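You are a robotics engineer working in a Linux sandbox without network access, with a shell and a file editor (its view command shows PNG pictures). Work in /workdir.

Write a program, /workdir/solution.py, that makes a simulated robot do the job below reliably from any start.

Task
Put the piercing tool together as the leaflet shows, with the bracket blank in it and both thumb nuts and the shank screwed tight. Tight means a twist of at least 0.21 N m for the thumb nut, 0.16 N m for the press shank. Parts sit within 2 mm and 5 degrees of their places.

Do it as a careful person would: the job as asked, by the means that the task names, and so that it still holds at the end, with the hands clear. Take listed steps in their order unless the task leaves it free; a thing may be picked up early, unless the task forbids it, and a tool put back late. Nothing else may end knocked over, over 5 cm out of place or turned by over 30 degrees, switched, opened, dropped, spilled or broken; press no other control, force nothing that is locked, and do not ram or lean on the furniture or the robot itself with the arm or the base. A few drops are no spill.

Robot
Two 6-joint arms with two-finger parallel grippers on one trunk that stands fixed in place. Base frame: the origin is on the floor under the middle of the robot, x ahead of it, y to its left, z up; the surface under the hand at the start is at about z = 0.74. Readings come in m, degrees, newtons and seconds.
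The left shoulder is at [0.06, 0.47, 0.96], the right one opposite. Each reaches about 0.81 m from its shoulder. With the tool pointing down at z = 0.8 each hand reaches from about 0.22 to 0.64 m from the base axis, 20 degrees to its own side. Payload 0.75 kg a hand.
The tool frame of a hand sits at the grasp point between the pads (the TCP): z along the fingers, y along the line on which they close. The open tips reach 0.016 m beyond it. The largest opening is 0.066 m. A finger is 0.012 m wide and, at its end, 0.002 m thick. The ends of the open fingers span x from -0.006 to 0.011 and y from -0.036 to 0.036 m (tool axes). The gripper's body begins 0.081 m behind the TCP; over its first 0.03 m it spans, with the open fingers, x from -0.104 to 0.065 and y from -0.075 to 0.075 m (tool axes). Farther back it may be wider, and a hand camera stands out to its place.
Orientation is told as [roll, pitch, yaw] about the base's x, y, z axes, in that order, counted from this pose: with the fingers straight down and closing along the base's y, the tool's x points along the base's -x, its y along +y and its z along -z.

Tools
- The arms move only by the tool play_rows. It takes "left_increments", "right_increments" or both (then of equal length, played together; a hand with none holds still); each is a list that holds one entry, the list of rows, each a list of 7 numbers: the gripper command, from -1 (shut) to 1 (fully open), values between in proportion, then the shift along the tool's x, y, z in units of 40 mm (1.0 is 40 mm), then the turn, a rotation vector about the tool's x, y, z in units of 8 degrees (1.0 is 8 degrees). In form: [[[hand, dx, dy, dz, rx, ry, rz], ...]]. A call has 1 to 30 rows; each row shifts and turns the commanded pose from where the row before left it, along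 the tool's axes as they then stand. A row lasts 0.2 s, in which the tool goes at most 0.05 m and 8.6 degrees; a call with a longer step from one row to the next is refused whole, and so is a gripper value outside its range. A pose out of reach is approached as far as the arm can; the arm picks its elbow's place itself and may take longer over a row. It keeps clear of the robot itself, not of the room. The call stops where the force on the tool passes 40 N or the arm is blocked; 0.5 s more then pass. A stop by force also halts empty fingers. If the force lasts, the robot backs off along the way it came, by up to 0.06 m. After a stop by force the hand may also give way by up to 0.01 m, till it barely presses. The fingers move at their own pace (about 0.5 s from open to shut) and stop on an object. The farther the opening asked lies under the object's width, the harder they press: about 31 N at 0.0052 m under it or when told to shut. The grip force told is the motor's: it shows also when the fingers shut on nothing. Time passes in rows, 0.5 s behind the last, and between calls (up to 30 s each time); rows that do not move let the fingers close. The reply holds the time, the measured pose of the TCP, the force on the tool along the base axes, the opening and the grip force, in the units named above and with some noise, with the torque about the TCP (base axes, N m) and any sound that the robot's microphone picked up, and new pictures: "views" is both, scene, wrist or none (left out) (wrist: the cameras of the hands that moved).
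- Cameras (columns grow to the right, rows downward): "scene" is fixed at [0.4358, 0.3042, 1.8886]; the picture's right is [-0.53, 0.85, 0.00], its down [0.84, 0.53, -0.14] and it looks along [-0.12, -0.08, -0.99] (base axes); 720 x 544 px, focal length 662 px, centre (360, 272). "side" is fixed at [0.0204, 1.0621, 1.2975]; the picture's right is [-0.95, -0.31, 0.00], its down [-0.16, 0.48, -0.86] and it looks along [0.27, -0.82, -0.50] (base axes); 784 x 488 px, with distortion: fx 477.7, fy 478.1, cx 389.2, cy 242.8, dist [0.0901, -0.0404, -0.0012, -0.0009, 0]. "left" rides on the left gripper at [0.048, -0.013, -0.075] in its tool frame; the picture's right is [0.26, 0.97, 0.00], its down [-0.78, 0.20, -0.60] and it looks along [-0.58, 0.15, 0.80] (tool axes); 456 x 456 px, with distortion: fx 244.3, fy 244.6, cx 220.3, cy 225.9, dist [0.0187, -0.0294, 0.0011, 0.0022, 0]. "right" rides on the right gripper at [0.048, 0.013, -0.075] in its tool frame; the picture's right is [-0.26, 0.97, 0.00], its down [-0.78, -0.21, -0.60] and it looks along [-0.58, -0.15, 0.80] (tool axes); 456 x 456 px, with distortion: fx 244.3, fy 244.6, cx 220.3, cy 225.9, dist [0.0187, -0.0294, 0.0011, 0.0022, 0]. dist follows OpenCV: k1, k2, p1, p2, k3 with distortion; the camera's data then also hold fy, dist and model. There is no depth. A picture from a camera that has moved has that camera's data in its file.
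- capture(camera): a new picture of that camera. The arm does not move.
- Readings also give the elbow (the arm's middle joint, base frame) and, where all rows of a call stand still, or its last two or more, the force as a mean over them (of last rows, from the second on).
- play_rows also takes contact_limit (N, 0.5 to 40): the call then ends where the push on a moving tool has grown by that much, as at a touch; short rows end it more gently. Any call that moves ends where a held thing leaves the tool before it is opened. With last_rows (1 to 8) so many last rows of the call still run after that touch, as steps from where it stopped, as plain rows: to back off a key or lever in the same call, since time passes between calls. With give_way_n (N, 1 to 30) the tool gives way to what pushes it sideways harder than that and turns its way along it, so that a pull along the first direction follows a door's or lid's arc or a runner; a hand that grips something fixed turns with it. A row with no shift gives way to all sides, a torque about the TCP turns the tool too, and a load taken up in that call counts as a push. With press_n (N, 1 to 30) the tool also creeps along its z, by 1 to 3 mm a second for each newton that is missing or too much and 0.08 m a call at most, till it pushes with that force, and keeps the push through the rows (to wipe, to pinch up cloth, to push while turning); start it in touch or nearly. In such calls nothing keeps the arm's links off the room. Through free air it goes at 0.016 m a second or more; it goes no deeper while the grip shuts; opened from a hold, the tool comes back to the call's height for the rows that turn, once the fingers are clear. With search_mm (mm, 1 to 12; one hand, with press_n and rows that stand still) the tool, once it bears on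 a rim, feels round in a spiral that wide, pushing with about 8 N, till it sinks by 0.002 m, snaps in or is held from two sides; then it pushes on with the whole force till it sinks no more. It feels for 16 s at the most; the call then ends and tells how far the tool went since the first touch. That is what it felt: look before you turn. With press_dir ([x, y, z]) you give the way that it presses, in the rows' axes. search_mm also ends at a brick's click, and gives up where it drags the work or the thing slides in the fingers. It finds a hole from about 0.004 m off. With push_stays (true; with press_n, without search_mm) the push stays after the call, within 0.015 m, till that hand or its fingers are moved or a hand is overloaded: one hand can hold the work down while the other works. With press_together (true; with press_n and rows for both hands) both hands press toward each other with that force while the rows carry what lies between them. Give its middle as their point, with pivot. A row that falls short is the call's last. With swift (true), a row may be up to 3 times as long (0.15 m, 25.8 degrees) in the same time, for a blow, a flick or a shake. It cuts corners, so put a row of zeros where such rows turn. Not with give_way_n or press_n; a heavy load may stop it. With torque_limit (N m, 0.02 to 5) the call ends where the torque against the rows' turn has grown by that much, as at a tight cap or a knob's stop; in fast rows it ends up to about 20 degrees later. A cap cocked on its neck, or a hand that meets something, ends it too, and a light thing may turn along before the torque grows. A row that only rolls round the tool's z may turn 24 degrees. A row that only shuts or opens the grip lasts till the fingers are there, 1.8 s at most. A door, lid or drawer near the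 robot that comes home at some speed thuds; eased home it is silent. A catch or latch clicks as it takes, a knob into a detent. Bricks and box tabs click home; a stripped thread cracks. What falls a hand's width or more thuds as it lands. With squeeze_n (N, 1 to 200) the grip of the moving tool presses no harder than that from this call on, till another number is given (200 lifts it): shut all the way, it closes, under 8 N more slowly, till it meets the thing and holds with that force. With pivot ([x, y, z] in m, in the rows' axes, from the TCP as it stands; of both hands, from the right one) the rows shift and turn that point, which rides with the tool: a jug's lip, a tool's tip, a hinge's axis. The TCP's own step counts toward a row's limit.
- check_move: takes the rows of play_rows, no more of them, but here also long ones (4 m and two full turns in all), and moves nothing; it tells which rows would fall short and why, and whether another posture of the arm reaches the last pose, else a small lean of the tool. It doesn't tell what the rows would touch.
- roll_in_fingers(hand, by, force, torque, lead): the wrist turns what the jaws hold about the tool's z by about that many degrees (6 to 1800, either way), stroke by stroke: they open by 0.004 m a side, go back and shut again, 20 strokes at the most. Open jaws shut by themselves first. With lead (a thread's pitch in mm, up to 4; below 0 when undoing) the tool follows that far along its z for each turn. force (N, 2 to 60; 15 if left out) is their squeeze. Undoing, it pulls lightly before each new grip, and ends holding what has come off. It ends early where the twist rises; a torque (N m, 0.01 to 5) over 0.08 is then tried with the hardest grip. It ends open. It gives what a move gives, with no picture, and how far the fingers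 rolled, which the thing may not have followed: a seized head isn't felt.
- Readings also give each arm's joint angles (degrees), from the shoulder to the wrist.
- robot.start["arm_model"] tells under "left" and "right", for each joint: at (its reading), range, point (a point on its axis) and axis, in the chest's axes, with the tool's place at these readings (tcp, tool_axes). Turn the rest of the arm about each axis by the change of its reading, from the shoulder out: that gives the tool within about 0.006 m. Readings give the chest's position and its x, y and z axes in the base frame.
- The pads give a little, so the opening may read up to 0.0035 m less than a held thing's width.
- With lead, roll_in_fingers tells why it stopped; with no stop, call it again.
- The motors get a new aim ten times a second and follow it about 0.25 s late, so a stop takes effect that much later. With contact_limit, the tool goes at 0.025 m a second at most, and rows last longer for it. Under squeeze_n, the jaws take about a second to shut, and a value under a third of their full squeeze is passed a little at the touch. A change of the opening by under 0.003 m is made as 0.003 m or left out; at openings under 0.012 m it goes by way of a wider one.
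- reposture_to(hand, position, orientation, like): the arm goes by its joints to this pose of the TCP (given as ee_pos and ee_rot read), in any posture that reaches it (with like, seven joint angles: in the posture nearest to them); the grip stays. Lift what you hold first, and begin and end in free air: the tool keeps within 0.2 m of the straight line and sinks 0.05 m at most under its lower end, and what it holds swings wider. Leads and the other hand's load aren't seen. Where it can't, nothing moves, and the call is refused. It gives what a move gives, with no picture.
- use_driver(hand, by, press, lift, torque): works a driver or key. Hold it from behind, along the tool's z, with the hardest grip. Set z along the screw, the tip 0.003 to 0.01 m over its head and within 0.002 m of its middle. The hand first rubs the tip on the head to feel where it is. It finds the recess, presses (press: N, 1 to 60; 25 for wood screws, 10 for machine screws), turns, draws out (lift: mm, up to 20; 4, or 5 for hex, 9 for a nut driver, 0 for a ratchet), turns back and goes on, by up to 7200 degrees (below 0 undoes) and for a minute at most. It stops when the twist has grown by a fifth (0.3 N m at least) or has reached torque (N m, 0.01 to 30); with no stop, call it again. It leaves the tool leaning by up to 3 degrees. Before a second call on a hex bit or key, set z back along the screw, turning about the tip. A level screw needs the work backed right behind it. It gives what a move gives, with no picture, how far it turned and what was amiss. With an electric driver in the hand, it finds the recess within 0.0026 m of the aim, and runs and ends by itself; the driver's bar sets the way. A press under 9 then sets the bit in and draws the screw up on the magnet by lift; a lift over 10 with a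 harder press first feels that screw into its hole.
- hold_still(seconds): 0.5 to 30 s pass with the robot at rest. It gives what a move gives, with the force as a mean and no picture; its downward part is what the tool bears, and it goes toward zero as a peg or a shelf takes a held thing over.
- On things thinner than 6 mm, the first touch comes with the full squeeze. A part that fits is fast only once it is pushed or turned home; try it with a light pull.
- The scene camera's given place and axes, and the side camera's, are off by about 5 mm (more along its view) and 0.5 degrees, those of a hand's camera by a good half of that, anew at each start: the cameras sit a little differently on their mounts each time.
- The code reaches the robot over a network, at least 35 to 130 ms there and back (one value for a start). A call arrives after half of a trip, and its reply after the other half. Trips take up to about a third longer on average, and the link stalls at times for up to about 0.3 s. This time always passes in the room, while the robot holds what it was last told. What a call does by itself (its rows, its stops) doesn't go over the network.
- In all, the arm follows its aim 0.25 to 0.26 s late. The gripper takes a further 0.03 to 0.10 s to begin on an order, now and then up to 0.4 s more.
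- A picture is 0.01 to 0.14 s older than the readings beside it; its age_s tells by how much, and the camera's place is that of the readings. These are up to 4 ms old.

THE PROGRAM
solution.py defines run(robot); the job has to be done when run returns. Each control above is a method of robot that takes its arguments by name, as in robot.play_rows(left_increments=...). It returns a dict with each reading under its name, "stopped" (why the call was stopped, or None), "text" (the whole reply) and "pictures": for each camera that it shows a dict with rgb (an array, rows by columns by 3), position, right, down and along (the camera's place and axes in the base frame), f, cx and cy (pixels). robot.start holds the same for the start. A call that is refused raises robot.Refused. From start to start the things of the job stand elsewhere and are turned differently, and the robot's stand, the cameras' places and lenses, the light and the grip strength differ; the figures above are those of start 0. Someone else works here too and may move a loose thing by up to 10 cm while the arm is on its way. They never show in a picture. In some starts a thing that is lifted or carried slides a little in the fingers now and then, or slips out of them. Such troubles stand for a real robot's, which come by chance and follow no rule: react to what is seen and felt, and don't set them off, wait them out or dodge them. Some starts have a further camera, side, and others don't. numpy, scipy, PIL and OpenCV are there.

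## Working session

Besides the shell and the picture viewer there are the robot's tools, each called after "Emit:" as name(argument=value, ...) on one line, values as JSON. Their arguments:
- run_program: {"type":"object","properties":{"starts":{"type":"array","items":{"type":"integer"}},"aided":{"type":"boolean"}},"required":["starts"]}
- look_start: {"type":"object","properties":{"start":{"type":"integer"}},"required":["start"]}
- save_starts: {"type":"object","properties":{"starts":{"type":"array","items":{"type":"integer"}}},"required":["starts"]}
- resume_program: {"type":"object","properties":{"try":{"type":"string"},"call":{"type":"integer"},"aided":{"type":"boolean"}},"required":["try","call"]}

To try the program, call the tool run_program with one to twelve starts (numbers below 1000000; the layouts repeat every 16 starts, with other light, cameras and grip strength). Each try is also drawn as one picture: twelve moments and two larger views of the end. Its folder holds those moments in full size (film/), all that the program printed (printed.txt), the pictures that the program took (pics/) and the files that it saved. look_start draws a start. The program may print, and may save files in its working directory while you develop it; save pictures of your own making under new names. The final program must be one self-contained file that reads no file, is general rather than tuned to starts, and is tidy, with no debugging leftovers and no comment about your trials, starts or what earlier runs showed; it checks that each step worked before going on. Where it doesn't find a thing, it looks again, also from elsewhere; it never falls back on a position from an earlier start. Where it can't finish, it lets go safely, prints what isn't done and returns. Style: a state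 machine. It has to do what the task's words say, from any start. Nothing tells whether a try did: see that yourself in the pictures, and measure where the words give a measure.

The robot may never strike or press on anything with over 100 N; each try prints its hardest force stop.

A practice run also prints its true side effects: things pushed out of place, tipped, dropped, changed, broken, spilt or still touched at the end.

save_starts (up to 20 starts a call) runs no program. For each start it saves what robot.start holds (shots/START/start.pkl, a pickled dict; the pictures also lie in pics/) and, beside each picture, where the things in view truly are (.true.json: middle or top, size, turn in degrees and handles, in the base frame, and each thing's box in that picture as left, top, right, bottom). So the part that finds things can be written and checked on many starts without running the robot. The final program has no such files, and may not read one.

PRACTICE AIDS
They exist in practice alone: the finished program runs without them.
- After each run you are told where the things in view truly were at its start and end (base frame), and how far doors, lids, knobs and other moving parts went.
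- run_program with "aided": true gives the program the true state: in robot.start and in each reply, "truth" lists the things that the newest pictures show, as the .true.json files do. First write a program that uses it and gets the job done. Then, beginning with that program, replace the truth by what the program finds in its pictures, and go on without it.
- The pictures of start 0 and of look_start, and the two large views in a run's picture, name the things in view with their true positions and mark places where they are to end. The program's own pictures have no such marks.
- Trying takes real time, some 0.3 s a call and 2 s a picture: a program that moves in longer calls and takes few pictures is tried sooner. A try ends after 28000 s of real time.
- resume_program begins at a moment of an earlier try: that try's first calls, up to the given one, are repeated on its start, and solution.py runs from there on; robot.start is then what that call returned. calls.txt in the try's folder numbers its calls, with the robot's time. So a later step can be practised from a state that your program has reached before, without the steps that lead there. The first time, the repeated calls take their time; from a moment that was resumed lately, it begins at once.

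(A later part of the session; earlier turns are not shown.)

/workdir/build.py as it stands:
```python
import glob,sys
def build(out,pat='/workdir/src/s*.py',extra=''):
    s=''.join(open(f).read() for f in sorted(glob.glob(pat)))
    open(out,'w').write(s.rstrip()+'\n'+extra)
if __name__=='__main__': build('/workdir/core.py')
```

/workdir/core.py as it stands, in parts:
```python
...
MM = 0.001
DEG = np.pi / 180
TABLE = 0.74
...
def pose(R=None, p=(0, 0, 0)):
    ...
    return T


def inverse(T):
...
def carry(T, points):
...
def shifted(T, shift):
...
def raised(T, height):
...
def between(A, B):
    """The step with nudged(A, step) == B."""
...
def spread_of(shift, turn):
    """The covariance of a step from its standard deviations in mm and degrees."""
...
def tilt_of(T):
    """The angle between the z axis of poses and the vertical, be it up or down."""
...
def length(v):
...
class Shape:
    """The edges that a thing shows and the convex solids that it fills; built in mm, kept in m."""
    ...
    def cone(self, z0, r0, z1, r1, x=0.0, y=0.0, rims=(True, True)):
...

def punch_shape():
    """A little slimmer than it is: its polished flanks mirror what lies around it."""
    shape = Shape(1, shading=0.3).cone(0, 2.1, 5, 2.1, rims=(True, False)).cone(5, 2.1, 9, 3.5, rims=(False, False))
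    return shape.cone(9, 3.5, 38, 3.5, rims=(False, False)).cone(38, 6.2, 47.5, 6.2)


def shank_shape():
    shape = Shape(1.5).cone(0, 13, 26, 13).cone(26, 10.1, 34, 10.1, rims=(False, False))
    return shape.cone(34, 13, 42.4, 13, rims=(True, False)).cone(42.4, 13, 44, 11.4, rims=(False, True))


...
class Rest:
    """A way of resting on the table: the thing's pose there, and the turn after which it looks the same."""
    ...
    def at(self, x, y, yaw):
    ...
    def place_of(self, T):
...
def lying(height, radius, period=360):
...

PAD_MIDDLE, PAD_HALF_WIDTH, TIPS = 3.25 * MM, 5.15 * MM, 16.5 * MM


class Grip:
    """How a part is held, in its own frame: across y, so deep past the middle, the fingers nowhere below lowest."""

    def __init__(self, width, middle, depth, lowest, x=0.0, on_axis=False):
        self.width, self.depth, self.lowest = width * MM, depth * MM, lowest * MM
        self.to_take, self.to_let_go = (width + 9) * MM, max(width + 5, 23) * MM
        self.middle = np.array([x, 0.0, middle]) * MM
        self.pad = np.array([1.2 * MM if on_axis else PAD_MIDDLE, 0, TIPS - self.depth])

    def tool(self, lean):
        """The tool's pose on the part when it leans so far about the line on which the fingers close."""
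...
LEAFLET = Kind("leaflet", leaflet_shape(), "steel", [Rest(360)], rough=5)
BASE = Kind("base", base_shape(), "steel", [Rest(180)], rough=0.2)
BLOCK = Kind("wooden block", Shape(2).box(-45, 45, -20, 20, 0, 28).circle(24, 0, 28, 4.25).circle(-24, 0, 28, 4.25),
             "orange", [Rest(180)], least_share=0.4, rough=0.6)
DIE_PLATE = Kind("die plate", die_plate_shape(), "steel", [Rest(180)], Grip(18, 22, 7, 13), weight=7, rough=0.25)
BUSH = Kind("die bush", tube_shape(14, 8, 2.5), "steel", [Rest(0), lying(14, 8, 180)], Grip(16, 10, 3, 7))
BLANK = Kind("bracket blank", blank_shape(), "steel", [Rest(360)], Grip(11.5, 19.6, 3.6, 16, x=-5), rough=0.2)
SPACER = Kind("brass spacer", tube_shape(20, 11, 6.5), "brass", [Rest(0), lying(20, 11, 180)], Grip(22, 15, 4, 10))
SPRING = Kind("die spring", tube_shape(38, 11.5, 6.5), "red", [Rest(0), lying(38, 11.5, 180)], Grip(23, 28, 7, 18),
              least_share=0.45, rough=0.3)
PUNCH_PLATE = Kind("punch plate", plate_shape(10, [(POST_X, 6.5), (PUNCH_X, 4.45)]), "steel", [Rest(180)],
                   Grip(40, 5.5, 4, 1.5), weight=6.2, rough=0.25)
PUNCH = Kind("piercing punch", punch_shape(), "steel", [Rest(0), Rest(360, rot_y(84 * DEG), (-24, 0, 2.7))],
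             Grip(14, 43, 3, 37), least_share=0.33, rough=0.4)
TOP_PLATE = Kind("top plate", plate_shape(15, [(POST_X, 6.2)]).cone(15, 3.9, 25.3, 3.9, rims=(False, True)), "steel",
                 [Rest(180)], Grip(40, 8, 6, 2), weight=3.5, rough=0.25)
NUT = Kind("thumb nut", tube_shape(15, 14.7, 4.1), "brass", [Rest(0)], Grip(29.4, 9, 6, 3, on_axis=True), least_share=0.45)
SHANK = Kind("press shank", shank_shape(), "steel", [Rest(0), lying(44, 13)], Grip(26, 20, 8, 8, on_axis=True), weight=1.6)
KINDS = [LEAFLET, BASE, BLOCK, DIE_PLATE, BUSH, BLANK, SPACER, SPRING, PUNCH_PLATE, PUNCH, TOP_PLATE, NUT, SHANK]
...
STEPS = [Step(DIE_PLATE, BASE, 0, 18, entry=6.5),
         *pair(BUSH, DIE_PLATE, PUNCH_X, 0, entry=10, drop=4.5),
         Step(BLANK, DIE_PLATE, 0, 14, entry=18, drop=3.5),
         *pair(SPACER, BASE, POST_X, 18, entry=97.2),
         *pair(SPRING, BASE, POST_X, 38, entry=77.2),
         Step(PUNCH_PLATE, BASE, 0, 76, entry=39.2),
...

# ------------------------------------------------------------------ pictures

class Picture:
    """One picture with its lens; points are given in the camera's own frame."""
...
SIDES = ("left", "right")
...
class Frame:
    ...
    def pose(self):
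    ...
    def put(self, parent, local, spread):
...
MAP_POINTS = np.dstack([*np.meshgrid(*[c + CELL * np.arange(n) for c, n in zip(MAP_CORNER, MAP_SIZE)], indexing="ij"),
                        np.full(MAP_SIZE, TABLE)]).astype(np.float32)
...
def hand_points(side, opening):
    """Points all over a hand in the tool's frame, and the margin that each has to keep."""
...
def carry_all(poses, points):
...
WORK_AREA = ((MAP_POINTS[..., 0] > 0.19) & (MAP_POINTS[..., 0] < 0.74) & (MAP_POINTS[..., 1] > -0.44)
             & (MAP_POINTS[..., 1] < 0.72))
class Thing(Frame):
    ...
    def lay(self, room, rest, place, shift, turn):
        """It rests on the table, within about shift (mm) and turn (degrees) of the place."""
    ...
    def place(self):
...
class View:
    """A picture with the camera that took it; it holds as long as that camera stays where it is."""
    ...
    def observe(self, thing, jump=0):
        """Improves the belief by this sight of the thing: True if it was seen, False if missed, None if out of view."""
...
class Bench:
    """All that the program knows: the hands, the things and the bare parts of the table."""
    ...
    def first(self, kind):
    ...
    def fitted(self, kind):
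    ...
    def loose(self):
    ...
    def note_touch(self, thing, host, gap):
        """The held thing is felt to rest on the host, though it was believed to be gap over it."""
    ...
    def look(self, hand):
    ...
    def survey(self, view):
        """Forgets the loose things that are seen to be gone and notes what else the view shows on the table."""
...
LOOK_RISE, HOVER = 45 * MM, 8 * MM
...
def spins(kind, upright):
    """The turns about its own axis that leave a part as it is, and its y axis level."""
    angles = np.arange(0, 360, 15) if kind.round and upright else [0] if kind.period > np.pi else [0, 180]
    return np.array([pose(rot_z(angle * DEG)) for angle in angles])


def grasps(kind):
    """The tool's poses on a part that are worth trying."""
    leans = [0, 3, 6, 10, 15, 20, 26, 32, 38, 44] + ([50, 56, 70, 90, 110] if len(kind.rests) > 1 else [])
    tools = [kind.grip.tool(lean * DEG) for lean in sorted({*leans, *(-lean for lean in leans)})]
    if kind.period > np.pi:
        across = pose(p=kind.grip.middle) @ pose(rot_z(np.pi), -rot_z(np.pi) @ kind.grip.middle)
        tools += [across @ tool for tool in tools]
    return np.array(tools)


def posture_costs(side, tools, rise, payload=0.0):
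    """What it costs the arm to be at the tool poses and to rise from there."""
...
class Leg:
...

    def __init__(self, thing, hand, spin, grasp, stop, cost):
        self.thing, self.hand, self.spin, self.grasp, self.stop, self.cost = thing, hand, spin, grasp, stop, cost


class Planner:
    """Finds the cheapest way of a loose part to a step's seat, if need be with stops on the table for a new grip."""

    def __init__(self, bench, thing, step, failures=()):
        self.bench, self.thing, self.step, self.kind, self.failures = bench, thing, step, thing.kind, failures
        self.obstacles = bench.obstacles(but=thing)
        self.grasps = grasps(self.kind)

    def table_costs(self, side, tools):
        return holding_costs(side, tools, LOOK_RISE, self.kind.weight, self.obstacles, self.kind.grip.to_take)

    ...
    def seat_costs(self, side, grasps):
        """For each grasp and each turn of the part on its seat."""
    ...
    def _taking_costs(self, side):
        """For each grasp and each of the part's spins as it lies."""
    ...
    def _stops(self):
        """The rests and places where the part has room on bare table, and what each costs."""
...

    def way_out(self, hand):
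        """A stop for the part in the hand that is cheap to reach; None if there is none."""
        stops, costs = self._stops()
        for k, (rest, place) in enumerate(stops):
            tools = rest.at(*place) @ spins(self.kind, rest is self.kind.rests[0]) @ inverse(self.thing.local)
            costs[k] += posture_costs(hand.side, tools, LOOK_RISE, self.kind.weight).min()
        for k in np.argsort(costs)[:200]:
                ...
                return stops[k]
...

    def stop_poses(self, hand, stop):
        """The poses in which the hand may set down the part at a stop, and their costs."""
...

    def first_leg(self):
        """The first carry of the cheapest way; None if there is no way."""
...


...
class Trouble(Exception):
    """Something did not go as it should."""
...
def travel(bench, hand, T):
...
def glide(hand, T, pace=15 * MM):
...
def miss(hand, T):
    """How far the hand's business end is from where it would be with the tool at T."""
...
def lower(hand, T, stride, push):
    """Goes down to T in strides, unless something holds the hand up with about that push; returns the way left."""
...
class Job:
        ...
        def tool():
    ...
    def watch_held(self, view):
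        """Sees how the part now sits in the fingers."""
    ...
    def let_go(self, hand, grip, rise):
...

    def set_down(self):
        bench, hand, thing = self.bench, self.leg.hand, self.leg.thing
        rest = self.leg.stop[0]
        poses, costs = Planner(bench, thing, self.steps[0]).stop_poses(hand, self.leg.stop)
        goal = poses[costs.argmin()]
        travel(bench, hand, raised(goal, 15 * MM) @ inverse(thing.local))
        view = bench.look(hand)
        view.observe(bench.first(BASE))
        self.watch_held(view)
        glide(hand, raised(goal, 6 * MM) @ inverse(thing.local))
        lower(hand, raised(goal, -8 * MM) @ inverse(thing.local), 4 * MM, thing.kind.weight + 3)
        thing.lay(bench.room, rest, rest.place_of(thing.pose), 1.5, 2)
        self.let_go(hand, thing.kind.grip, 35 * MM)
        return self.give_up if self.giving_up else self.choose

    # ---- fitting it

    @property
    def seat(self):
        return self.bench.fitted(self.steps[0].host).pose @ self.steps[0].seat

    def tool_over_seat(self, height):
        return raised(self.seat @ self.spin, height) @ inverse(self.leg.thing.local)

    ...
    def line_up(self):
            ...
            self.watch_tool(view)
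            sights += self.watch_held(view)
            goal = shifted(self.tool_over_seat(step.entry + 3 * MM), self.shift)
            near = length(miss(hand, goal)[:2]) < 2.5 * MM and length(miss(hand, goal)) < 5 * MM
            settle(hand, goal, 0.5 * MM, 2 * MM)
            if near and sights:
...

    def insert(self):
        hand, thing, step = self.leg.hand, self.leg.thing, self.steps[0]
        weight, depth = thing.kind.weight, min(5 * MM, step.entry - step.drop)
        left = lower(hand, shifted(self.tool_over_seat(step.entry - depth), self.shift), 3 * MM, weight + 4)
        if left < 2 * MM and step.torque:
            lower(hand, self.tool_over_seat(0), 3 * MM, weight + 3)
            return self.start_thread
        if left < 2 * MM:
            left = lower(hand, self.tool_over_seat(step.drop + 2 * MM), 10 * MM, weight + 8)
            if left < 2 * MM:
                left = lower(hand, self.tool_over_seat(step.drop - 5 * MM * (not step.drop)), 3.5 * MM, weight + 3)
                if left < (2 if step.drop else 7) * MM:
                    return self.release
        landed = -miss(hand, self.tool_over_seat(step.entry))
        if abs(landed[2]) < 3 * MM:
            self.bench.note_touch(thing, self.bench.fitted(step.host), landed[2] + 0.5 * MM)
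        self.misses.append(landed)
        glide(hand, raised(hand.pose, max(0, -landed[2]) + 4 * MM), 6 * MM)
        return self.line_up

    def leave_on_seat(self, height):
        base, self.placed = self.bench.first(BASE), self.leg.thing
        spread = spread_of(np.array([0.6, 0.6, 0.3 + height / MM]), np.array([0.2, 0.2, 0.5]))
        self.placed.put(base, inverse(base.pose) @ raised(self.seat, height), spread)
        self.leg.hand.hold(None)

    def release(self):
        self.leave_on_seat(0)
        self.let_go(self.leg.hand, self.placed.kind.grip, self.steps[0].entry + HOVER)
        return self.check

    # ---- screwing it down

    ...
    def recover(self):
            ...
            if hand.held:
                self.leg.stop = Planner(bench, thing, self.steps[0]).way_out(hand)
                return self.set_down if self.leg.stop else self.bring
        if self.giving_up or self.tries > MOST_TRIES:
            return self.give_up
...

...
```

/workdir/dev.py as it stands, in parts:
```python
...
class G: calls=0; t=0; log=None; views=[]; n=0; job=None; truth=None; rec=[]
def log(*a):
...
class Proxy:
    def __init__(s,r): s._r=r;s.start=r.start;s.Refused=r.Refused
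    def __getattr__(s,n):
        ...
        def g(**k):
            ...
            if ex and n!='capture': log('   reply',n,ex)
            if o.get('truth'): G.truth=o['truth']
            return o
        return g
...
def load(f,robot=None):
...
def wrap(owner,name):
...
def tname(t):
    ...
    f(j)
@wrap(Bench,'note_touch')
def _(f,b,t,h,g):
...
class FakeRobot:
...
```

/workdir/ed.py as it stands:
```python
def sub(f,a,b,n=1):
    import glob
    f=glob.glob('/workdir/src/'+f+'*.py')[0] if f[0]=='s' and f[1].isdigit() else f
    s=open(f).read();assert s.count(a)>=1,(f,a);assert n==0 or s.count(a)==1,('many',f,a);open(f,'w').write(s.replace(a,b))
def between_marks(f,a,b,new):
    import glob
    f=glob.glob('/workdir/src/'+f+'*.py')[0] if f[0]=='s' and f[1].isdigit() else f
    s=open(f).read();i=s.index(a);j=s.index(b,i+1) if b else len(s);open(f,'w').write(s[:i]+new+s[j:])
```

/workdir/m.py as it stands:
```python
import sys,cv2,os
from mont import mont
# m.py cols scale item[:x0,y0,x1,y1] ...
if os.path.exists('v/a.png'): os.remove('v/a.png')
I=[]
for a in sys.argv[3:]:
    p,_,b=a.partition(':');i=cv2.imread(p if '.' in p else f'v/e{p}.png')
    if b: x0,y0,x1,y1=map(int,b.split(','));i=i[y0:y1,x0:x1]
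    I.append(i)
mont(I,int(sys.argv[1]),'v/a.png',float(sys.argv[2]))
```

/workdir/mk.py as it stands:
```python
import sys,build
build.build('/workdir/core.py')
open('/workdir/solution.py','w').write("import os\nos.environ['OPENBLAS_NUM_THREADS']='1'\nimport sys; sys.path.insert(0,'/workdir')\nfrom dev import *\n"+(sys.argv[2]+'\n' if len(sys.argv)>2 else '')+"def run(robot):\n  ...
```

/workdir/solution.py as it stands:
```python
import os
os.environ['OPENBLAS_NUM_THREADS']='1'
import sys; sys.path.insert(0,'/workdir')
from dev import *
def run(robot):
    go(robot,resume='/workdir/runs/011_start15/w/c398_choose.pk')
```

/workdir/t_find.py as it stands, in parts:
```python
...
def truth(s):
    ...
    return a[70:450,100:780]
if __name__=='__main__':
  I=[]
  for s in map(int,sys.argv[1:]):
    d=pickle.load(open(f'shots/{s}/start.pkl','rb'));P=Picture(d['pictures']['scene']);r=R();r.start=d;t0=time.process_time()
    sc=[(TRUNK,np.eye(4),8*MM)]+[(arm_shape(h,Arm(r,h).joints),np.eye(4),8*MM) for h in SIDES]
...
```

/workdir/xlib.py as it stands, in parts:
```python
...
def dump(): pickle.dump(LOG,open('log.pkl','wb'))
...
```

```bash
cd /workdir && cat > t_plan.py <<'E'
import build; build.build('core.py')
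from dev import *
import json
from t_find import truth
def bench_for(s,upto):
    d=pickle.load(open(f'shots/{s}/start.pkl','rb'));r=FakeRobot();r.start=d
    b=Bench(r);P=Picture(d['pictures']['scene']);b.survey(View(b,b.scene_camera,P))
    b.unseen[:]=False;b.top|=WORK_AREA&(MAP_POINTS[...,0]<MAP_POINTS[b.top][:,0].max());b.strange[:]=False
    base=b.first(BASE)
    for st in STEPS[:upto]:
        c=[t for t in b.loose() if t.kind is st.kind]
        t=c[0] if c else Thing(b.room,st.kind,st.kind.rests[0],(0,0,0),1,1)
        if not c: b.things.append(t)
        t.put(base,inverse(base.pose)@b.fitted(st.host).pose@st.seat,spread_of(.3,.3))
    return b
def lean(g): return np.arctan2(-g[0,2],-g[2,2])/DEG
if __name__=='__main__':
  for s in map(int,sys.argv[1:]):
    b=bench_for(s,9);out=[]
    if not b.first(BASE): print(s,'no base');continue
    for t in b.loose():
        if t.kind is PUNCH:
            for st in STEPS[9:11]:
                p=Planner(b,t,st);L=np.array([lean(g) for g in p.grasps]);sc=np.array([p.seat_costs(h,p.grasps).min(1) for h in SIDES]);tk=np.array([p._taking_costs(h).min(1) for h in SIDES])
                f=lambda m:'%4.1f/%4.1f'%((sc+tk)[:,m].min(),sc[:,m].min())
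                out.append(f'{tname(t)[5:]} side {f(L<-46)} end {f(L>25)}')
    print(s,'|'.join(out[::2]),'||',out[1][-29:] if out else '')
E
python t_plan.py $(seq 0 15) 2>&1 | grep -v survey
```

```text
0  || 
1 /(267,-88,-120) side  inf/11.8 end  inf/ 2.8 ||  side  inf/11.8 end  inf/ 2.8
2 /(413,47,-18) side  inf/11.9 end  inf/ 3.1 ||  side  inf/11.9 end  inf/ 3.1
3  || 
4 /(330,448,6) side 13.0/11.8 end  inf/ 2.8|/(441,-141,-117) side 17.5/11.8 end  inf/ 2.8|/(422,-17,-139) side 17.5/11.8 end  inf/ 2.8 ||  side 13.0/11.8 end  inf/ 2.8
5 /(574,129,128) side  inf/11.9 end  inf/ 2.8|/(372,20,-74) side 13.5/11.9 end  7.8/ 2.8 ||  side  inf/11.8 end  inf/ 2.8
6  || 
7 /(590,72,37) side  inf/11.8 end  inf/ 2.8|/(317,122,-24) side  inf/11.8 end  8.8/ 2.8 ||  side  inf/11.8 end  inf/ 2.8
8 /(292,70,-145) side  inf/11.8 end  inf/ 2.8 ||  side  inf/11.8 end  inf/ 2.8
9 /(585,-176,-161) side 15.3/11.9 end  9.8/ 2.8|/(321,122,106) side 15.4/11.9 end  9.8/ 2.8 ||  side 15.6/11.8 end 10.1/ 2.8
Traceback (most recent call last):
  File "/workdir/t_plan.py", line 19, in <module>
    b=bench_for(s,9);out=[]
  File "/workdir/t_plan.py", line 14, in bench_for
    t.put(base,inverse(base.pose)@b.fitted(st.host).pose@st.seat,spread_of(.3,.3))
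                       ^^^^^^^^^
AttributeError: 'NoneType' object has no attribute 'pose'
```

```bash
cd /workdir && python -c "
from t_find import truth
for x in truth(0):
    if x['name'] in ('piercing punch','press shank','leaflet','bracket blank') or 'base' in x['name']: print({k:v for k,v in x.items() if k!='box'})
print(set(x['name'] for x in truth(0)))
import json;print(json.load(open('shots/0/pics/000_scene.true.json')).keys())
"; ls runs/005_start*/ | head -20; ls runs/01*/w | grep -c choose; for r in runs/01[01]*; do echo $r $(ls $r/w | grep choose | sort -V | sed -n '1p;$p'); done
```

```text
{'name': 'bracket blank', 'centre': [0.284, 0.63, 0.75], 'size': [0.106, 0.033, 0.02], 'yaw': 57.0, 'tilt': 0, 'foot_top_z': [0.74, 0.76]}
{'name': 'piercing punch', 'centre': [0.392, -0.214, 0.745], 'size': [0.014, 0.014, 0.048], 'yaw': -134.0, 'tilt': 84, 'foot_top_z': [0.736, 0.755]}
{'name': 'piercing punch', 'centre': [0.327, -0.165, 0.745], 'size': [0.014, 0.014, 0.048], 'yaw': 175.0, 'tilt': 84, 'foot_top_z': [0.735, 0.755]}
{'name': 'press shank', 'centre': [0.284, 0.074, 0.753], 'size': [0.027, 0.027, 0.044], 'yaw': 13.0, 'tilt': 90, 'foot_top_z': [0.74, 0.767]}
{'name': 'leaflet', 'centre': [0.613, 0.202, 0.883], 'size': [0.42, 0.145, 0.287], 'yaw': -89.0, 'tilt': 0, 'foot_top_z': [0.74, 1.027]}
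{'piercing punch', 'top plate', 'die plate', 'punch plate', 'bracket blank', 'brass spacer', 'die spring', 'thumb nut', 'die bush', 'leaflet', 'press shank'}
dict_keys(['time_s', 'things'])
runs/005_start0/:
calls.txt
film
film.png
pics
printed.txt
solution.py

runs/005_start1/:
calls.txt
film
film.png
pics
printed.txt
solution.py

runs/005_start2/:
calls.txt
film
film.png
60
runs/010_start0 c30_choose.pk c119_choose.pk
runs/010_start1 c31_choose.pk c31_choose.pk
runs/010_start4 c24_choose.pk c157_choose.pk
runs/010_start7 c25_choose.pk c369_choose.pk
runs/011_start0 c30_choose.pk c106_choose.pk
runs/011_start13 c27_choose.pk c96_choose.pk
runs/011_start15 c25_choose.pk c398_choose.pk
runs/011_start6 c25_choose.pk c96_choose.pk
```

```bash
cd /workdir && cat > t_plan.py <<'E'
import build; build.build('core.py')
from dev import *
import json
from t_find import truth
G.log=open('/dev/null','w')
def places(s):
    f=f'v/places{s}.pk'
    if not os.path.exists(f):
        for s2 in (s,s+16,s+32):
            if not os.path.exists(f'shots/{s2}'): continue
            d=pickle.load(open(f'shots/{s2}/start.pkl','rb'));r=FakeRobot();r.start=d
            b=Bench(r);P=Picture(d['pictures']['scene']);b.survey(View(b,b.scene_camera,P))
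            if b.first(BASE): break
        pickle.dump(([(t.kind.name,t.kind.rests.index(t.rest),t.place) for t in b.things],MAP_POINTS[b.top][:,0].max()),open(f,'wb'))
    return pickle.load(open(f,'rb'))
def bench_for(s,upto):
    d=pickle.load(open(f'shots/{s}/start.pkl','rb'));r=FakeRobot();r.start=d
    b=Bench(r);F,far=places(s);K={k.name:k for k in KINDS}
    for n,r,p in F:
        if n in('base','wooden block'): b.things.append(Thing(b.room,K[n],K[n].rests[r],p,1,1))
    for x in truth(s):
        k=K[x['name']];r=k.rests[x['tilt']>45];yaw=x['yaw']*DEG
        if k is LEAFLET: p=[p for n,_,p in F if n=='leaflet'];yaw=p[0][2] if p else yaw
        b.things.append(Thing(b.room,k,r,(*x['centre'][:2],yaw+YO*(x['tilt']>45)),1,1))
    b.unseen[:]=False;b.top|=WORK_AREA&(MAP_POINTS[...,0]<far)
    base=b.first(BASE)
    if base is None: return None
    for st in STEPS[:upto]:
        c=[t for t in b.loose() if t.kind is st.kind]
        t=c[0] if c else Thing(b.room,st.kind,st.kind.rests[0],(0,0,0),1,1)
        if not c: b.things.append(t)
        t.put(base,inverse(base.pose)@b.fitted(st.host).pose@st.seat,spread_of(.3,.3))
    return b
YO=0
def lean(g): return np.arctan2(-g[0,2],-g[2,2])/DEG
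if __name__=='__main__':
  for s in map(int,sys.argv[1:]):
    F,_=places(s)
    print(s,[(n[:4],np.round(p[0],3),np.round(p[1],3),round(p[2]/DEG)) for n,r,p in F if n in('piercing punch','press shank','base','leaflet')],[(x['name'][:4],x['centre'][:2],x['yaw']) for x in truth(s) if x['tilt']>45 or x['name']=='leaflet'])
E
python t_plan.py 4 5 9 10 2>&1 | sed 's/np.float64//g'; ls shots
```

```text
4 [('leaf', (0.706), (0.309), -90), ('base', (0.475), (0.203), -91), ('pier', (0.33), (0.448), 6), ('pier', (0.441), (-0.141), -117), ('pier', (0.422), (-0.017), -139)] [('pier', [0.451, -0.14], -29.0), ('pier', [0.431, -0.016], -50.0), ('pres', [0.336, -0.147], 72.0), ('leaf', [0.719, 0.311], -90.0)]
5 [('leaf', (0.709), (0.146), -91), ('base', (0.483), (0.146), -89), ('pres', (0.407), (-0.297), -169), ('pier', (0.574), (0.129), 128), ('pier', (0.372), (0.02), -74), ('pres', (0.572), (0.222), 0)] [('pier', [0.577, 0.139], -141.0), ('pier', [0.374, 0.032], 17.0), ('pres', [0.408, -0.287], 12.0), ('leaf', [0.714, 0.155], -90.0)]
9 [('leaf', (0.661), (0.099), -90), ('base', (0.436), (0.097), -91), ('pres', (0.686), (-0.225), 114), ('pier', (0.585), (-0.176), -161), ('pier', (0.321), (0.122), 106)] [('pier', [0.587, -0.169], -74.0), ('pier', [0.323, 0.126], -166.0), ('pres', [0.685, -0.217], -66.0), ('leaf', [0.664, 0.105], -90.0)]
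10 [('leaf', (0.581), (0.04), -89)] [('pier', [0.452, -0.183], 62.0), ('pier', [0.294, -0.163], -13.0), ('pres', [0.442, -0.35], 133.0), ('leaf', [0.586, 0.047], -89.0)]
0
1
10
11
12
13
14
15
2
3
4
5
6
7
8
9
```

```bash
cd /workdir && python - <<'E'
from ed import *
sub('t_plan.py',"yaw+YO*(x['tilt']>45)","yaw-90*DEG*(k is PUNCH)+np.pi*(k is SHANK)")
sub('t_plan.py',"        if k is LEAFLET: p=[p for n,_,p in F if n=='leaflet'];yaw=p[0][2] if p else yaw\n","")
sub('t_plan.py',"    for x in truth(s):\n","    L=[x for x in truth(s) if x['name']=='leaflet'][0]['centre']\n    if not b.first(BASE): b.things.append(Thing(b.room,BASE,BASE.rests[0],(L[0]-.23,L[1]-.008,-90*DEG),1,1))\n    for x in truth(s):\n")
between_marks('t_plan.py',"if __name__",None,'''if __name__=='__main__':
  for s in map(int,sys.argv[1:]):
    b=bench_for(s,9);out=[]
    for t in b.loose():
        if t.kind is PUNCH:
                p=Planner(b,t,STEPS[9]);L=np.array([lean(g) for g in p.grasps]);sc=np.array([p.seat_costs(h,p.grasps).min(1) for h in SIDES]);tk=np.array([p._taking_costs(h).min(1) for h in SIDES])
                f=lambda m:'%4.1f'%((sc+tk)[:,m].min())
                out.append(f'{tname(t)[6:]} side {f(L<-46)} end {f(L>25)}')
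    print(s,np.round(b.first(BASE).place[:2],2)*1e3,'|'.join(out),'|| seat L R',sc[:,L==L[np.abs(L+50).argmin()]].T,sc[:,L>45].min(1))
''')
E
python t_plan.py $(seq 0 15) 2>&1
```

```text
0 [390. 150.] (392,-214,136) side 13.1 end  6.6|(327,-165,85) side 13.0 end  7.3 || seat L R [[11.8 12. ]] [6.9 7.1]
1 [400. 160.] (254,-95,-121) side  inf end  inf|(353,-292,179) side  inf end  9.8 || seat L R [[11.8 12. ]] [6.9 7.1]
Traceback (most recent call last):
  File "/workdir/t_plan.py", line 39, in <module>
    b=bench_for(s,9);out=[]
  File "/workdir/t_plan.py", line 21, in bench_for
    L=[x for x in truth(s) if x['name']=='leaflet'][0]['centre']
      ~~~~~~~~~~~~~~~~~~~~~~~~~~~~~~~~~~~~~~~~~~~~~^^^
IndexError: list index out of range
```

```bash
cd /workdir && python - <<'E'
from ed import *
sub('t_plan.py',"L=[x for x in truth(s) if x['name']=='leaflet'][0]['centre']","L=[x['centre'] for x in truth(s) if x['name']=='leaflet']")
sub('t_plan.py',"(L[0]-.23,L[1]-.008,","(L[0][0]-.23,L[0][1]-.008,")
E
python t_plan.py $(seq 2 15) 2>&1
```

```text
2 [540.  -0.] (412,52,-16) side  inf end  inf|(392,-176,13) side 13.3 end  9.1 || seat L R [[12.1 11.9]] [7.2 7. ]
3 [430. 120.] (371,-53,-161) side 14.5 end  7.4|(675,-182,-82) side  inf end  inf || seat L R [[11.9 12. ]] [6.9 7. ]
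4 [470. 200.] (451,-140,-119) side 17.5 end  inf|(431,-16,-140) side 17.9 end  inf || seat L R [[11.8 15.1]] [6.9 inf]
5 [480. 150.] (577,139,129) side  inf end  inf|(374,32,-73) side 13.5 end  7.8 || seat L R [[11.9 12.3]] [6.9 7.4]
6 [620. 130.] (460,-248,75) side  inf end  inf|(342,70,-97) side  inf end  inf || seat L R [[inf inf]] [inf inf]
7 [480. 160.] (320,121,-20) side  inf end  8.8|(593,73,36) side  inf end  inf || seat L R [[11.8 12.5]] [6.9 7.4]
8 [430. 100.] (490,56,72) side  inf end  inf|(293,77,-147) side  inf end  inf || seat L R [[11.8 11.9]] [6.9 7. ]
9 [440. 100.] (587,-169,-164) side 14.5 end  9.4|(323,126,104) side 15.0 end  9.4 || seat L R [[11.9 11.9]] [6.9 7. ]
10 [360.  40.] (452,-183,-28) side  inf end  inf|(294,-163,-103) side 15.1 end  9.8 || seat L R [[11.9 11.9]] [6.9 7.2]
11 [490. 160.] (367,99,44) side  inf end  inf|(409,23,114) side 15.1 end  9.9 || seat L R [[11.9 12.6]] [6.9 7.5]
12 [370. 160.] (276,-125,155) side  inf end  inf|(416,-54,69) side  inf end 10.5 || seat L R [[11.8 12. ]] [6.9 7. ]
13 [390.  40.] (479,-143,101) side  inf end  inf|(326,-316,-67) side 13.0 end  6.8 || seat L R [[11.9 11.9]] [6.9 6.9]
14 [ 630. -230.] (474,-357,167) side 14.5 end  8.6|(338,-11,60) side  inf end  inf || seat L R [[ inf 11.9]] [inf  7.]
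15 [440. 170.] (250,-28,-158) side  inf end  inf|(374,-226,75) side 13.5 end  8.7 || seat L R [[11.8 12.3]] [6.9 7.3]
```

```bash
cd /workdir && grep -n "STATE\|PRINT" runs/017_start15/log.txt | tail -42 | cut -c1-110 | head -24; ls runs/017_start15/w | grep recover | sort -V | head -3
```

```text
879:[1078 1522s] PRINT Trouble: the left arm fell short
880:[1078 1522s] STATE recover top plate cpu 38
881:[1079 1523s] STATE bring top plate cpu 38
884:[1080 1525s] PRINT Trouble: the left arm fell short
885:[1080 1525s] STATE recover top plate cpu 39
886:[1081 1526s] STATE bring top plate cpu 39
889:[1082 1528s] PRINT Trouble: the left arm fell short
890:[1082 1528s] STATE recover top plate cpu 39
891:[1083 1528s] STATE bring top plate cpu 39
894:[1084 1531s] PRINT Trouble: the left arm fell short
895:[1084 1531s] STATE recover top plate cpu 40
896:[1085 1531s] STATE bring top plate cpu 40
899:[1086 1534s] PRINT Trouble: the left arm fell short
900:[1086 1534s] STATE recover top plate cpu 40
901:[1087 1534s] STATE bring top plate cpu 41
904:[1088 1536s] PRINT Trouble: the left arm fell short
905:[1088 1536s] STATE recover top plate cpu 41
906:[1089 1537s] STATE bring top plate cpu 41
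909:[1090 1539s] PRINT Trouble: the left arm fell short
910:[1090 1539s] STATE recover top plate cpu 41
911:[1091 1540s] STATE bring top plate cpu 42
914:[1092 1541s] PRINT Trouble: the left arm fell short
915:[1092 1541s] STATE recover top plate cpu 42
916:[1093 1542s] STATE bring top plate cpu 42
c580_recover.pk
c1072_recover.pk
c1076_recover.pk
```

```bash
cd /workdir && python lg.py 017_start15 1068 1082 | tail -22; cat > t_x.py <<'E'
import build; build.build('core.py')
from dev import *
job,name,n=load('runs/017_start15/w/c1072_recover.pk',FakeRobot());b=job.bench;h=b.hands[0];t=h.held
print(name,t.kind.name,h.joints/DEG,t.local,[tname(x) for x in b.loose()])
p=Planner(b,t,job.steps[0]);stops,costs=p._stops();print(len(stops),(b.top&~b.unseen).sum(),b.strange.sum())
for k in range(0,len(stops),max(1,len(stops)//8)):
    rest,place=stops[k];tools=rest.at(*place)@spins(t.kind,True)@inverse(t.local)
    print(np.array(place)*[1e3,1e3,1/DEG],posture_costs(h.side,tools,LOOK_RISE,3.5),p.stop_poses(h,stops[k])[1],(carry_all(tools,hand_points(h.side,.049)[0])[...,2].min()-TABLE)*1e3)
E
python t_x.py
```

```text
1072 *recover top plate
1074 move l 20.1 off [0.7 -0.7 0.6 -0.1 -0. 0.1] F [-0.7 -0.6 -6.3] 
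1074 *bring top plate
1076 reply play_rows ['left hand out of reach, approached as far as the arm can: row 3 (row 3: joint 5 at its end (1 is at the shoulder); short by 0.014 m and 4.0 degrees)']
1076 move l 61.1 off [2. -10.2 37.5 -9.5 2.1 -5.8] F [-5.1 7. -3.2] the left arm fell 
1076 PRINT Trouble: the left arm fell short
1076 *recover top plate
1077 *bring top plate
1078 reply play_rows ['left hand out of reach, approached as far as the arm can: row 2 (row 2: joint 5 at its end (1 is at the shoulder); short by 0.009 m and 3.0 degrees)']
1078 move l 38.8 off [1.8 -9.1 28.2 -8.3 2.1 -5.4] F [-2.7 4.5 -2.2] the left arm fell 
1078 PRINT Trouble: the left arm fell short
1078 *recover top plate
1079 *bring top plate
1080 reply play_rows ['left hand out of reach, approached as far as the arm can: row 6 (row 6: joint 5 at its end (1 is at the shoulder); short by 0.023 m and 6.0 degrees)']
1080 move l 29.9 off [3.5 -11.2 35.2 -9.2 2.7 -6.4] F [-4.8 7.3 -2.7] the left arm fell 
1080 PRINT Trouble: the left arm fell short
1080 *recover top plate
1081 *bring top plate
1082 reply play_rows ['left hand out of reach, approached as far as the arm can: row 2 (row 2: joint 5 at its end (1 is at the shoulder); short by 0.011 m and 4.0 degrees)']
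1082 move l 37.2 off [6.4 -6.6 26.7 -8.1 1.9 -5.4] F [-0.1 -0.5 -1.9] the left arm fell 
1082 PRINT Trouble: the left arm fell short
1082 *recover top plate
recover top plate [-24.3  34.1 101.3 -86.2  55.9 -60.1] [[-0.5 -0.   0.9  0. ]
 [ 0.   1.   0.   0. ]
 [-0.9  0.  -0.5  0. ]
 [ 0.   0.   0.   1. ]] ['block(438,-124,88)', 'shank/(346,-352,24)', 'nut(264,-244)', 'punch/(421,270,19)']
1357 167516 757
[ 259. -112.   75.] [inf inf] [inf inf] -39.34133
[303.  -2.  60.] [inf inf] [inf inf] -39.34133
[325. -68.  75.] [inf inf] [inf inf] -39.34133
[ 347. -200.   90.] [inf inf] [inf inf] -39.34133
[ 369. -112.   75.] [inf inf] [inf inf] -39.34133
[391. 460. 135.] [inf inf] [inf inf] -39.34133
[457. 394.   0.] [inf inf] [inf inf] -39.34133
[501. 416. 150.] [inf inf] [inf inf] -39.34133
[545. 460. 105.] [inf inf] [inf inf] -39.34133
```

```bash
cd /workdir && python - <<'E'
from ed import *
between_marks('s25','def punch_shape','def shank_shape','''def punch_shape():
    shape = Shape(1, shading=0.6).cone(0, 2.2, 5, 2.2, rims=(True, False)).cone(5, 2.2, 9, 3.9, rims=(False, False))
    shape.cone(9, 3.9, 38, 3.9, rims=(False, False)).cone(38, 6.9, 47, 6.9, rims=(True, False))
    return shape.cone(47, 6.9, 48, 6.1, rims=(False, True))


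''')
sub('s27','''    def __init__(self, width, middle, depth, lowest, x=0.0, on_axis=False):
''','''    def __init__(self, width, middle, depth, lowest, x=0.0, on_axis=False, leans=SLIGHT_LEANS):
        self.leans = np.array(leans) * DEG
''')
sub('s27','''TIPS = 3.25 * MM, 5.15 * MM, 16.5 * MM
''','''TIPS = 3.25 * MM, 5.15 * MM, 16.5 * MM
SLIGHT_LEANS = [0] + [way * lean for lean in (3, 6, 10, 15, 20, 26, 32, 38, 44) for way in (1, -1)]
ALL_LEANS = SLIGHT_LEANS + [way * lean for lean in (50, 56, 70, 90, 110) for way in (1, -1)]
SIDE_ON_LEANS = [lean for lean in ALL_LEANS if not -40 < lean < 60]  # the hand's camera sees a slender part from the side
''')
sub('s27','Grip(16, 10, 3, 7))','Grip(16, 10, 3, 7, leans=ALL_LEANS))')
sub('s27','''[Rest(0), lying(20, 11, 180)], Grip(22, 15, 4, 10))''','''[Rest(0), lying(20, 11, 180)],
              Grip(22, 15, 4, 10, leans=ALL_LEANS))''')
sub('s27',''' Grip(23, 28, 7, 18),
              least''','''
              Grip(23, 28, 7, 18, leans=ALL_LEANS), least''')
sub('s27','''(-24, 0, 2.7))],
             Grip(14, 43, 3, 37), least_share=0.33, rough=0.4)''','''(-24, 0, 3))],
             Grip(14, 43, 3, 37, leans=SIDE_ON_LEANS), least_share=0.33, rough=0.3)''')
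sub('s27',''' Grip(26, 20, 8, 8, on_axis=True), weight=1.6)''','''
             Grip(26, 20, 8, 8, on_axis=True, leans=ALL_LEANS), weight=1.6)''')
between_marks('s65','    leans = [0, 3','    if kind.period > np.pi','''    tools = [kind.grip.tool(lean) for lean in kind.grip.leans]
''')
sub('s65','''stop, cost

''','''stop, cost
        self.origin = thing.rest, thing.place

    @property
    def pivoted(self):
        """Whether the part has turned so far in the fingers that it needs a new grip."""
        return length(between(self.thing.local @ self.grasp, np.eye(4))[3:]) > 12 * DEG

    @property
    def hold(self):
        """The tool's pose on the part when that rests on the table, which lays a pivoted part flat again."""
        return self.grasp if self.pivoted else inverse(self.thing.local)

''')
between_marks('s65','    def way_out','    def first_leg','''    def way_out(self, leg):
        """A stop that is cheap to reach for the part in the hand; if there is none, the place where it was taken."""
        stops, costs = self._stops()
        for k, (rest, place) in enumerate(stops):
            tools = rest.at(*place) @ spins(self.kind, rest is self.kind.rests[0]) @ leg.hold
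            costs[k] += posture_costs(leg.hand.side, tools, LOOK_RISE, self.kind.weight).min()
        for k in np.argsort(costs)[:200]:
            if np.isfinite(self.stop_pose(leg, stops[k])[0]):
                return stops[k]
        return leg.origin

    def stop_pose(self, leg, stop):
        """What it costs to set down the held part at a stop, and the part's pose there."""
        rest, place = stop
        poses = rest.at(*place) @ spins(self.kind, rest is self.kind.rests[0])
        costs = self.table_costs(leg.hand.side, raised(poses @ leg.hold, 3 * MM))
        return costs.min(), poses[costs.argmin()]

''')
between_marks('s80','    def set_down','    # ---- fitting it','''    def set_down(self):
        bench, leg = self.bench, self.leg
        hand, thing, rest = leg.hand, leg.thing, leg.stop[0]
        planner = Planner(bench, thing, self.steps[0])
        if np.isinf(planner.stop_pose(leg, leg.stop)[0]):
            leg.stop = planner.way_out(leg)
        goal = planner.stop_pose(leg, leg.stop)[1]

        def over_table(height):
            T = goal @ leg.hold
            return raised(T, TABLE + height - carry(T @ thing.local, thing.kind.shape.corners)[:, 2].min())

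        travel(bench, hand, over_table(15 * MM))
        view = bench.look(hand)
        view.observe(bench.first(BASE))
        self.watch_held(view)
        glide(hand, over_table(6 * MM))
        lower(hand, raised(goal @ leg.hold, -6 * MM), 4 * MM, thing.kind.weight + 3)
        thing.lay(bench.room, leg.stop[0], leg.stop[0].place_of(hand.pose @ inverse(leg.hold)), *((4, 5) if leg.pivoted else (1.5, 2)))
        self.let_go(hand, thing.kind.grip, 35 * MM)
        return self.give_up if self.giving_up else self.choose

'''.replace("hand, thing, rest = leg.hand, leg.thing, leg.stop[0]","hand, thing = leg.hand, leg.thing"))
sub('s80','''            sights += self.watch_held(view)
''','''            sights += self.watch_held(view)
            if self.leg.pivoted:
                raise Trouble("the " + step.kind.name + " has turned in the fingers")
''')
between_marks('s80','    def insert','    def leave_on_seat','''    def insert(self):
        """Lowers the part into its guide, and sees that it went in rather than gave way in the fingers."""
        hand, thing, step = self.leg.hand, self.leg.thing, self.steps[0]
        depth, before = min(5 * MM, step.entry - step.drop), thing.local
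        left = lower(hand, shifted(self.tool_over_seat(step.entry - depth), self.shift), 3 * MM, thing.kind.weight + 4)
        self.watch_held(self.bench.look(hand))
        corners = thing.kind.shape.corners
        given = (carry(hand.pose @ thing.local, corners) - carry(hand.pose @ before, corners))[:, 2].max()
        if left + max(given - 1.5 * MM, 0) >= 2 * MM or self.leg.pivoted:
            return self.back_off
        if step.torque:
            lower(hand, self.tool_over_seat(0), 3 * MM, thing.kind.weight + 3)
            return self.start_thread
        return self.push_home

    def push_home(self):
        hand, weight, drop = self.leg.hand, self.leg.thing.kind.weight, self.steps[0].drop
        if lower(hand, self.tool_over_seat(drop + 2 * MM), 10 * MM, weight + 8) >= 2 * MM:
            return self.back_off
        left = lower(hand, self.tool_over_seat(drop or -5 * MM), 3.5 * MM, weight + 3)
        return self.release if left < (2 if drop else 7) * MM else self.back_off

    def back_off(self):
        hand, step = self.leg.hand, self.steps[0]
        landed = -miss(hand, self.tool_over_seat(step.entry))
        if abs(landed[2]) < 3 * MM:
            self.bench.note_touch(self.leg.thing, self.bench.fitted(step.host), landed[2] + 0.5 * MM)
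        self.misses.append(landed)
        glide(hand, raised(hand.pose, max(0, -landed[2]) + 5 * MM), 6 * MM)
        return self.line_up

''')
sub('s80','''                self.leg.stop = Planner(bench, thing, self.steps[0]).way_out(hand)
                return self.set_down if self.leg.stop else self.bring
''','''                self.leg.stop = Planner(bench, thing, self.steps[0]).way_out(self.leg)
                return self.set_down
''')
sub('dev.py','''            if o.get('truth'): G.truth=o['truth']
''','''            if o.get('truth'): G.truth=o['truth']
''')
sub('dev.py','''@wrap(Bench,'note_touch')''','''@wrap(Job,'watch_held')
def _(f,j,v):
    r=f(j,v);t=v.hand.held
    if G.truth:
        T=G.truth['things'] if isinstance(G.truth,dict) else G.truth
        c=[x for x in T if x['name']==t.kind.name and length(t.middle-x['centre'])<.04]
        ref=[(x,o) for x in T for o in j.bench.things if o.parent is j.bench.first(BASE) and o.kind in(PUNCH_PLATE,TOP_PLATE) and x['name']==o.kind.name]
        if c: log('   truth tilt',c[0]['tilt'],f'mine {tilt_of(t.pose)/DEG:.1f} err',(t.middle-c[0]['centre'])*1e3,*[('ref',(o.middle-x['centre'])*1e3) for x,o in ref[:1]])
    return r
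@wrap(Bench,'note_touch')''')
E
python mk.py "resume='/workdir/runs/011_start15/w/c398_choose.pk',until=lambda j,n:j.steps[0].kind is TOP_PLATE or G.calls>700"; python -c "import core"
```

```text
(no output)
```

Emit:
resume_program(try="011_start15", call=398, aided=true)

```text
start 15: the program ran to its end; ended at 794 s after 93 calls; force stops 0; side effects: none; picture: runs/018_start15/film.png
truly, at the start (base frame, m): die plate middle [0.445, 0.282, 0.759], turned -14.0 degrees; bracket blank middle [0.314, 0.532, 0.75], turned -51.0 degrees; punch plate middle [0.53, 0.516, 0.745], turned -120.0 degrees; top plate middle [0.501, -0.291, 0.753], turned -124.0 degrees; die bush middle [0.353, 0.111, 0.747], turned 179.0 degrees; brass spacer middle [0.341, 0.317, 0.75], turned -116.0 degrees; die spring middle [0.575, 0.33, 0.759], turned 171.0 degrees; piercing punch middle [0.25, -0.028, 0.745], turned -68.0 degrees; die bush middle [0.364, 0.424, 0.747], turned 49.0 degrees; brass spacer middle [0.341, 0.197, 0.75], turned 128.0 degrees; die spring middle [0.248, 0.11, 0.759], turned 63.0 degrees; piercing punch middle [0.374, -0.226, 0.745], turned 165.0 degrees; thumb nut middle [0.696, -0.215, 0.747], turned 99.0 degrees; thumb nut middle [0.262, -0.242, 0.747], turned -81.0 degrees; press shank middle [0.345, -0.349, 0.753], turned -155.0 degrees; leaflet middle [0.613, 0.045, 0.883], turned -90.0 degrees
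truly, at the end (base frame, m): die plate middle [0.435, 0.105, 0.777], turned 90.0 degrees; bracket blank middle [0.435, 0.105, 0.782], turned -90.0 degrees; punch plate middle [0.435, 0.105, 0.821], turned 90.0 degrees; top plate middle [0.501, -0.291, 0.753], turned -124.0 degrees; brass spacer middle [0.435, 0.188, 0.768], turned 3.0 degrees; piercing punch middle [0.435, 0.146, 0.812], turned 113.0 degrees; die spring middle [0.436, 0.189, 0.797], turned 82.0 degrees; piercing punch middle [0.435, 0.063, 0.812], turned 98.0 degrees; thumb nut middle [0.696, -0.215, 0.747], turned 99.0 degrees; thumb nut middle [0.262, -0.242, 0.747], turned -81.0 degrees; press shank middle [0.345, -0.349, 0.753], turned -155.0 degrees; leaflet middle [0.613, 0.045, 0.883], turned -90.0 degrees
end choose top plate calls 491 t 794 cpu 9
```

```bash
cd /workdir && python lg.py 018_start15 398 500 "move|base|die plate|grip l|block|survey" | cut -c1-130
```

```text
398 *choose punch R
400 plan punch/(375,-228,75) 0.0s right lean -50 cost 13.4 stop None
400 plan punch/(252,-30,-158) 0.7s left lean 90 cost 16.1 stop (1, array([325., 108., 240.]))
400 *pick punch R
401 grip r 66.0 -> 66.1 0.1 
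403 see punch 0.86 n241 d2.7 [-1.4 -0.7 -3.4 -0. 0.1 0.8]
403 see top plate 0.91 n587 d3.0 [-2.8 -1.3 -0.5 -0.4 -0.3 -1. ]
404 grip r 23.0 -> 23.2 0.0 
408 see punch 0.78 n351 d1.9 [-0. 0.2 -1.6 0. -0. 0.1]
409 grip r 0.0 -> 12.6 20.7 
409 *lift punch R
411 see punch 0.84 n273 d1.4 [0.1 0.6 -0.2 -0.9 0. 1.1]
411 truth tilt 85 mine 84.1 err [-0.9 -3.5 -0.4] ('ref', array([2.7, -3. , -0. ]))
411 *bring punch R
412 *line_up punch R
413 see punch plate 0.83 n1372 d2.3 [0.5 -0.1 -0.1 0.1 -0.5 0.3]
413 see punch 0.75 n270 d0.7 [-0.2 -0.2 0.3 -0.1 -0.3 0.1]
413 truth tilt 2 mine 1.3 err [3.5 -3.6 0. ] ('ref', array([2.8, -3.1, -0. ]))
418 *insert punch R
423 see punch 0.76 n229 d0.5 [0.6 -0.1 -1.1 0.2 0.2 -0.2]
423 truth tilt 1 mine 0.8 err [3.2 -2.9 -0.8] ('ref', array([2.8, -3.1, -0. ]))
423 *push_home punch R
427 *release punch R
428 grip r 23.0 -> 22.4 0.1 
430 *check punch R
432 see punch plate 0.87 n791 d3.1 [-0.7 0.2 -0.6 0.1 -0.1 -0.5]
432 see punch 0.98 n65 d2.3 JUMP [-0.3 -0.1 -6.7 -0.1 -1.2 -0. ]
432 DONE punch R tries 1 misses 0 strokes 0 [0.3 -0.3 -6.5] tilt 0.2
432 *choose punch L
435 plan punch/(252,-30,-158) 0.6s left lean 90 cost 16.1 stop (1, array([325., 108., 240.]))
435 *pick punch L
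439 see punch 0.47 n254 d0.6 [-1.9 1.1 -0. 0. -0.1 -1.1]
446 see punch 0.52 n313 d1.3 [0.4 -0.1 0.8 -0. -0.1 -0.5]
447 *lift punch L
449 see punch 0.81 n138 d1.9 [-1.5 -1.3 1.1 -0. -0.9 2. ]
449 truth tilt 84 mine 84.4 err [0.5 -0.5 -0.9] ('ref', array([2.5, -3.3, -0.2]))
449 *set_down punch L
451 see punch 0.72 n165 d0.8 [0.3 0.3 -1.5 0. -1.5 -0. ]
451 truth tilt 84 mine 84.9 err [2.4 -1. 0.3] ('ref', array([2.5, -3.3, -0.2]))
458 *choose punch L
461 plan punch/(327,108,-120) 0.0s left lean -44 cost 12.0 stop None
461 *pick punch L
465 see punch 0.74 n250 d0.8 [-0.9 -2.2 -0.2 0.1 -0.1 0.8]
470 see punch 0.62 n352 d1.1 [0.1 0.4 -0.6 0.2 -0.1 0.2]
474 *lift punch L
476 see punch 0.63 n266 d0.6 [0.1 0.5 0.4 -0.4 0.4 0.4]
476 truth tilt 84 mine 84.1 err [2.4 -1.5 -0.3] ('ref', array([2.7, -3.1, -0.1]))
476 *bring punch L
477 *line_up punch L
478 see punch plate 0.85 n902 d5.0 [-0.6 -0.3 0.4 -0. -0.7 -0.2]
478 see punch 0.78 n270 d0.3 [0.7 -0.1 -0.4 0.1 1. -0.1]
478 truth tilt 2 mine 2.1 err [4.1 -3.8 0.3] ('ref', array([2.5, -3.1, -0.1]))
479 *insert punch L
482 see punch 0.77 n230 d0.2 [-0.4 0. 0.1 -0. -1.1 0. ]
482 truth tilt 1 mine 0.5 err [3.5 -3.3 0.6] ('ref', array([2.5, -3.1, -0.1]))
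482 *push_home punch L
486 *release punch L
489 *check punch L
491 see punch plate 0.70 n408 d4.2 [0. 1.4 -1.3 0.3 -0. 0. ]
491 see punch 0.58 n89 d1.5 JUMP [0.2 -0.4 -3.2 -3. -0.7 0. ]
491 DONE punch L tries 2 misses 0 strokes 0 [0.1 -1. -3. ] tilt 2.9
491 *choose top plate
```

```bash
cd /workdir && R=runs/018_start15/w; python m.py 2 0.6 $R/o413.jpg $R/o432.jpg $R/o491.jpg $R/o439.jpg
```

```text
(no output)
```

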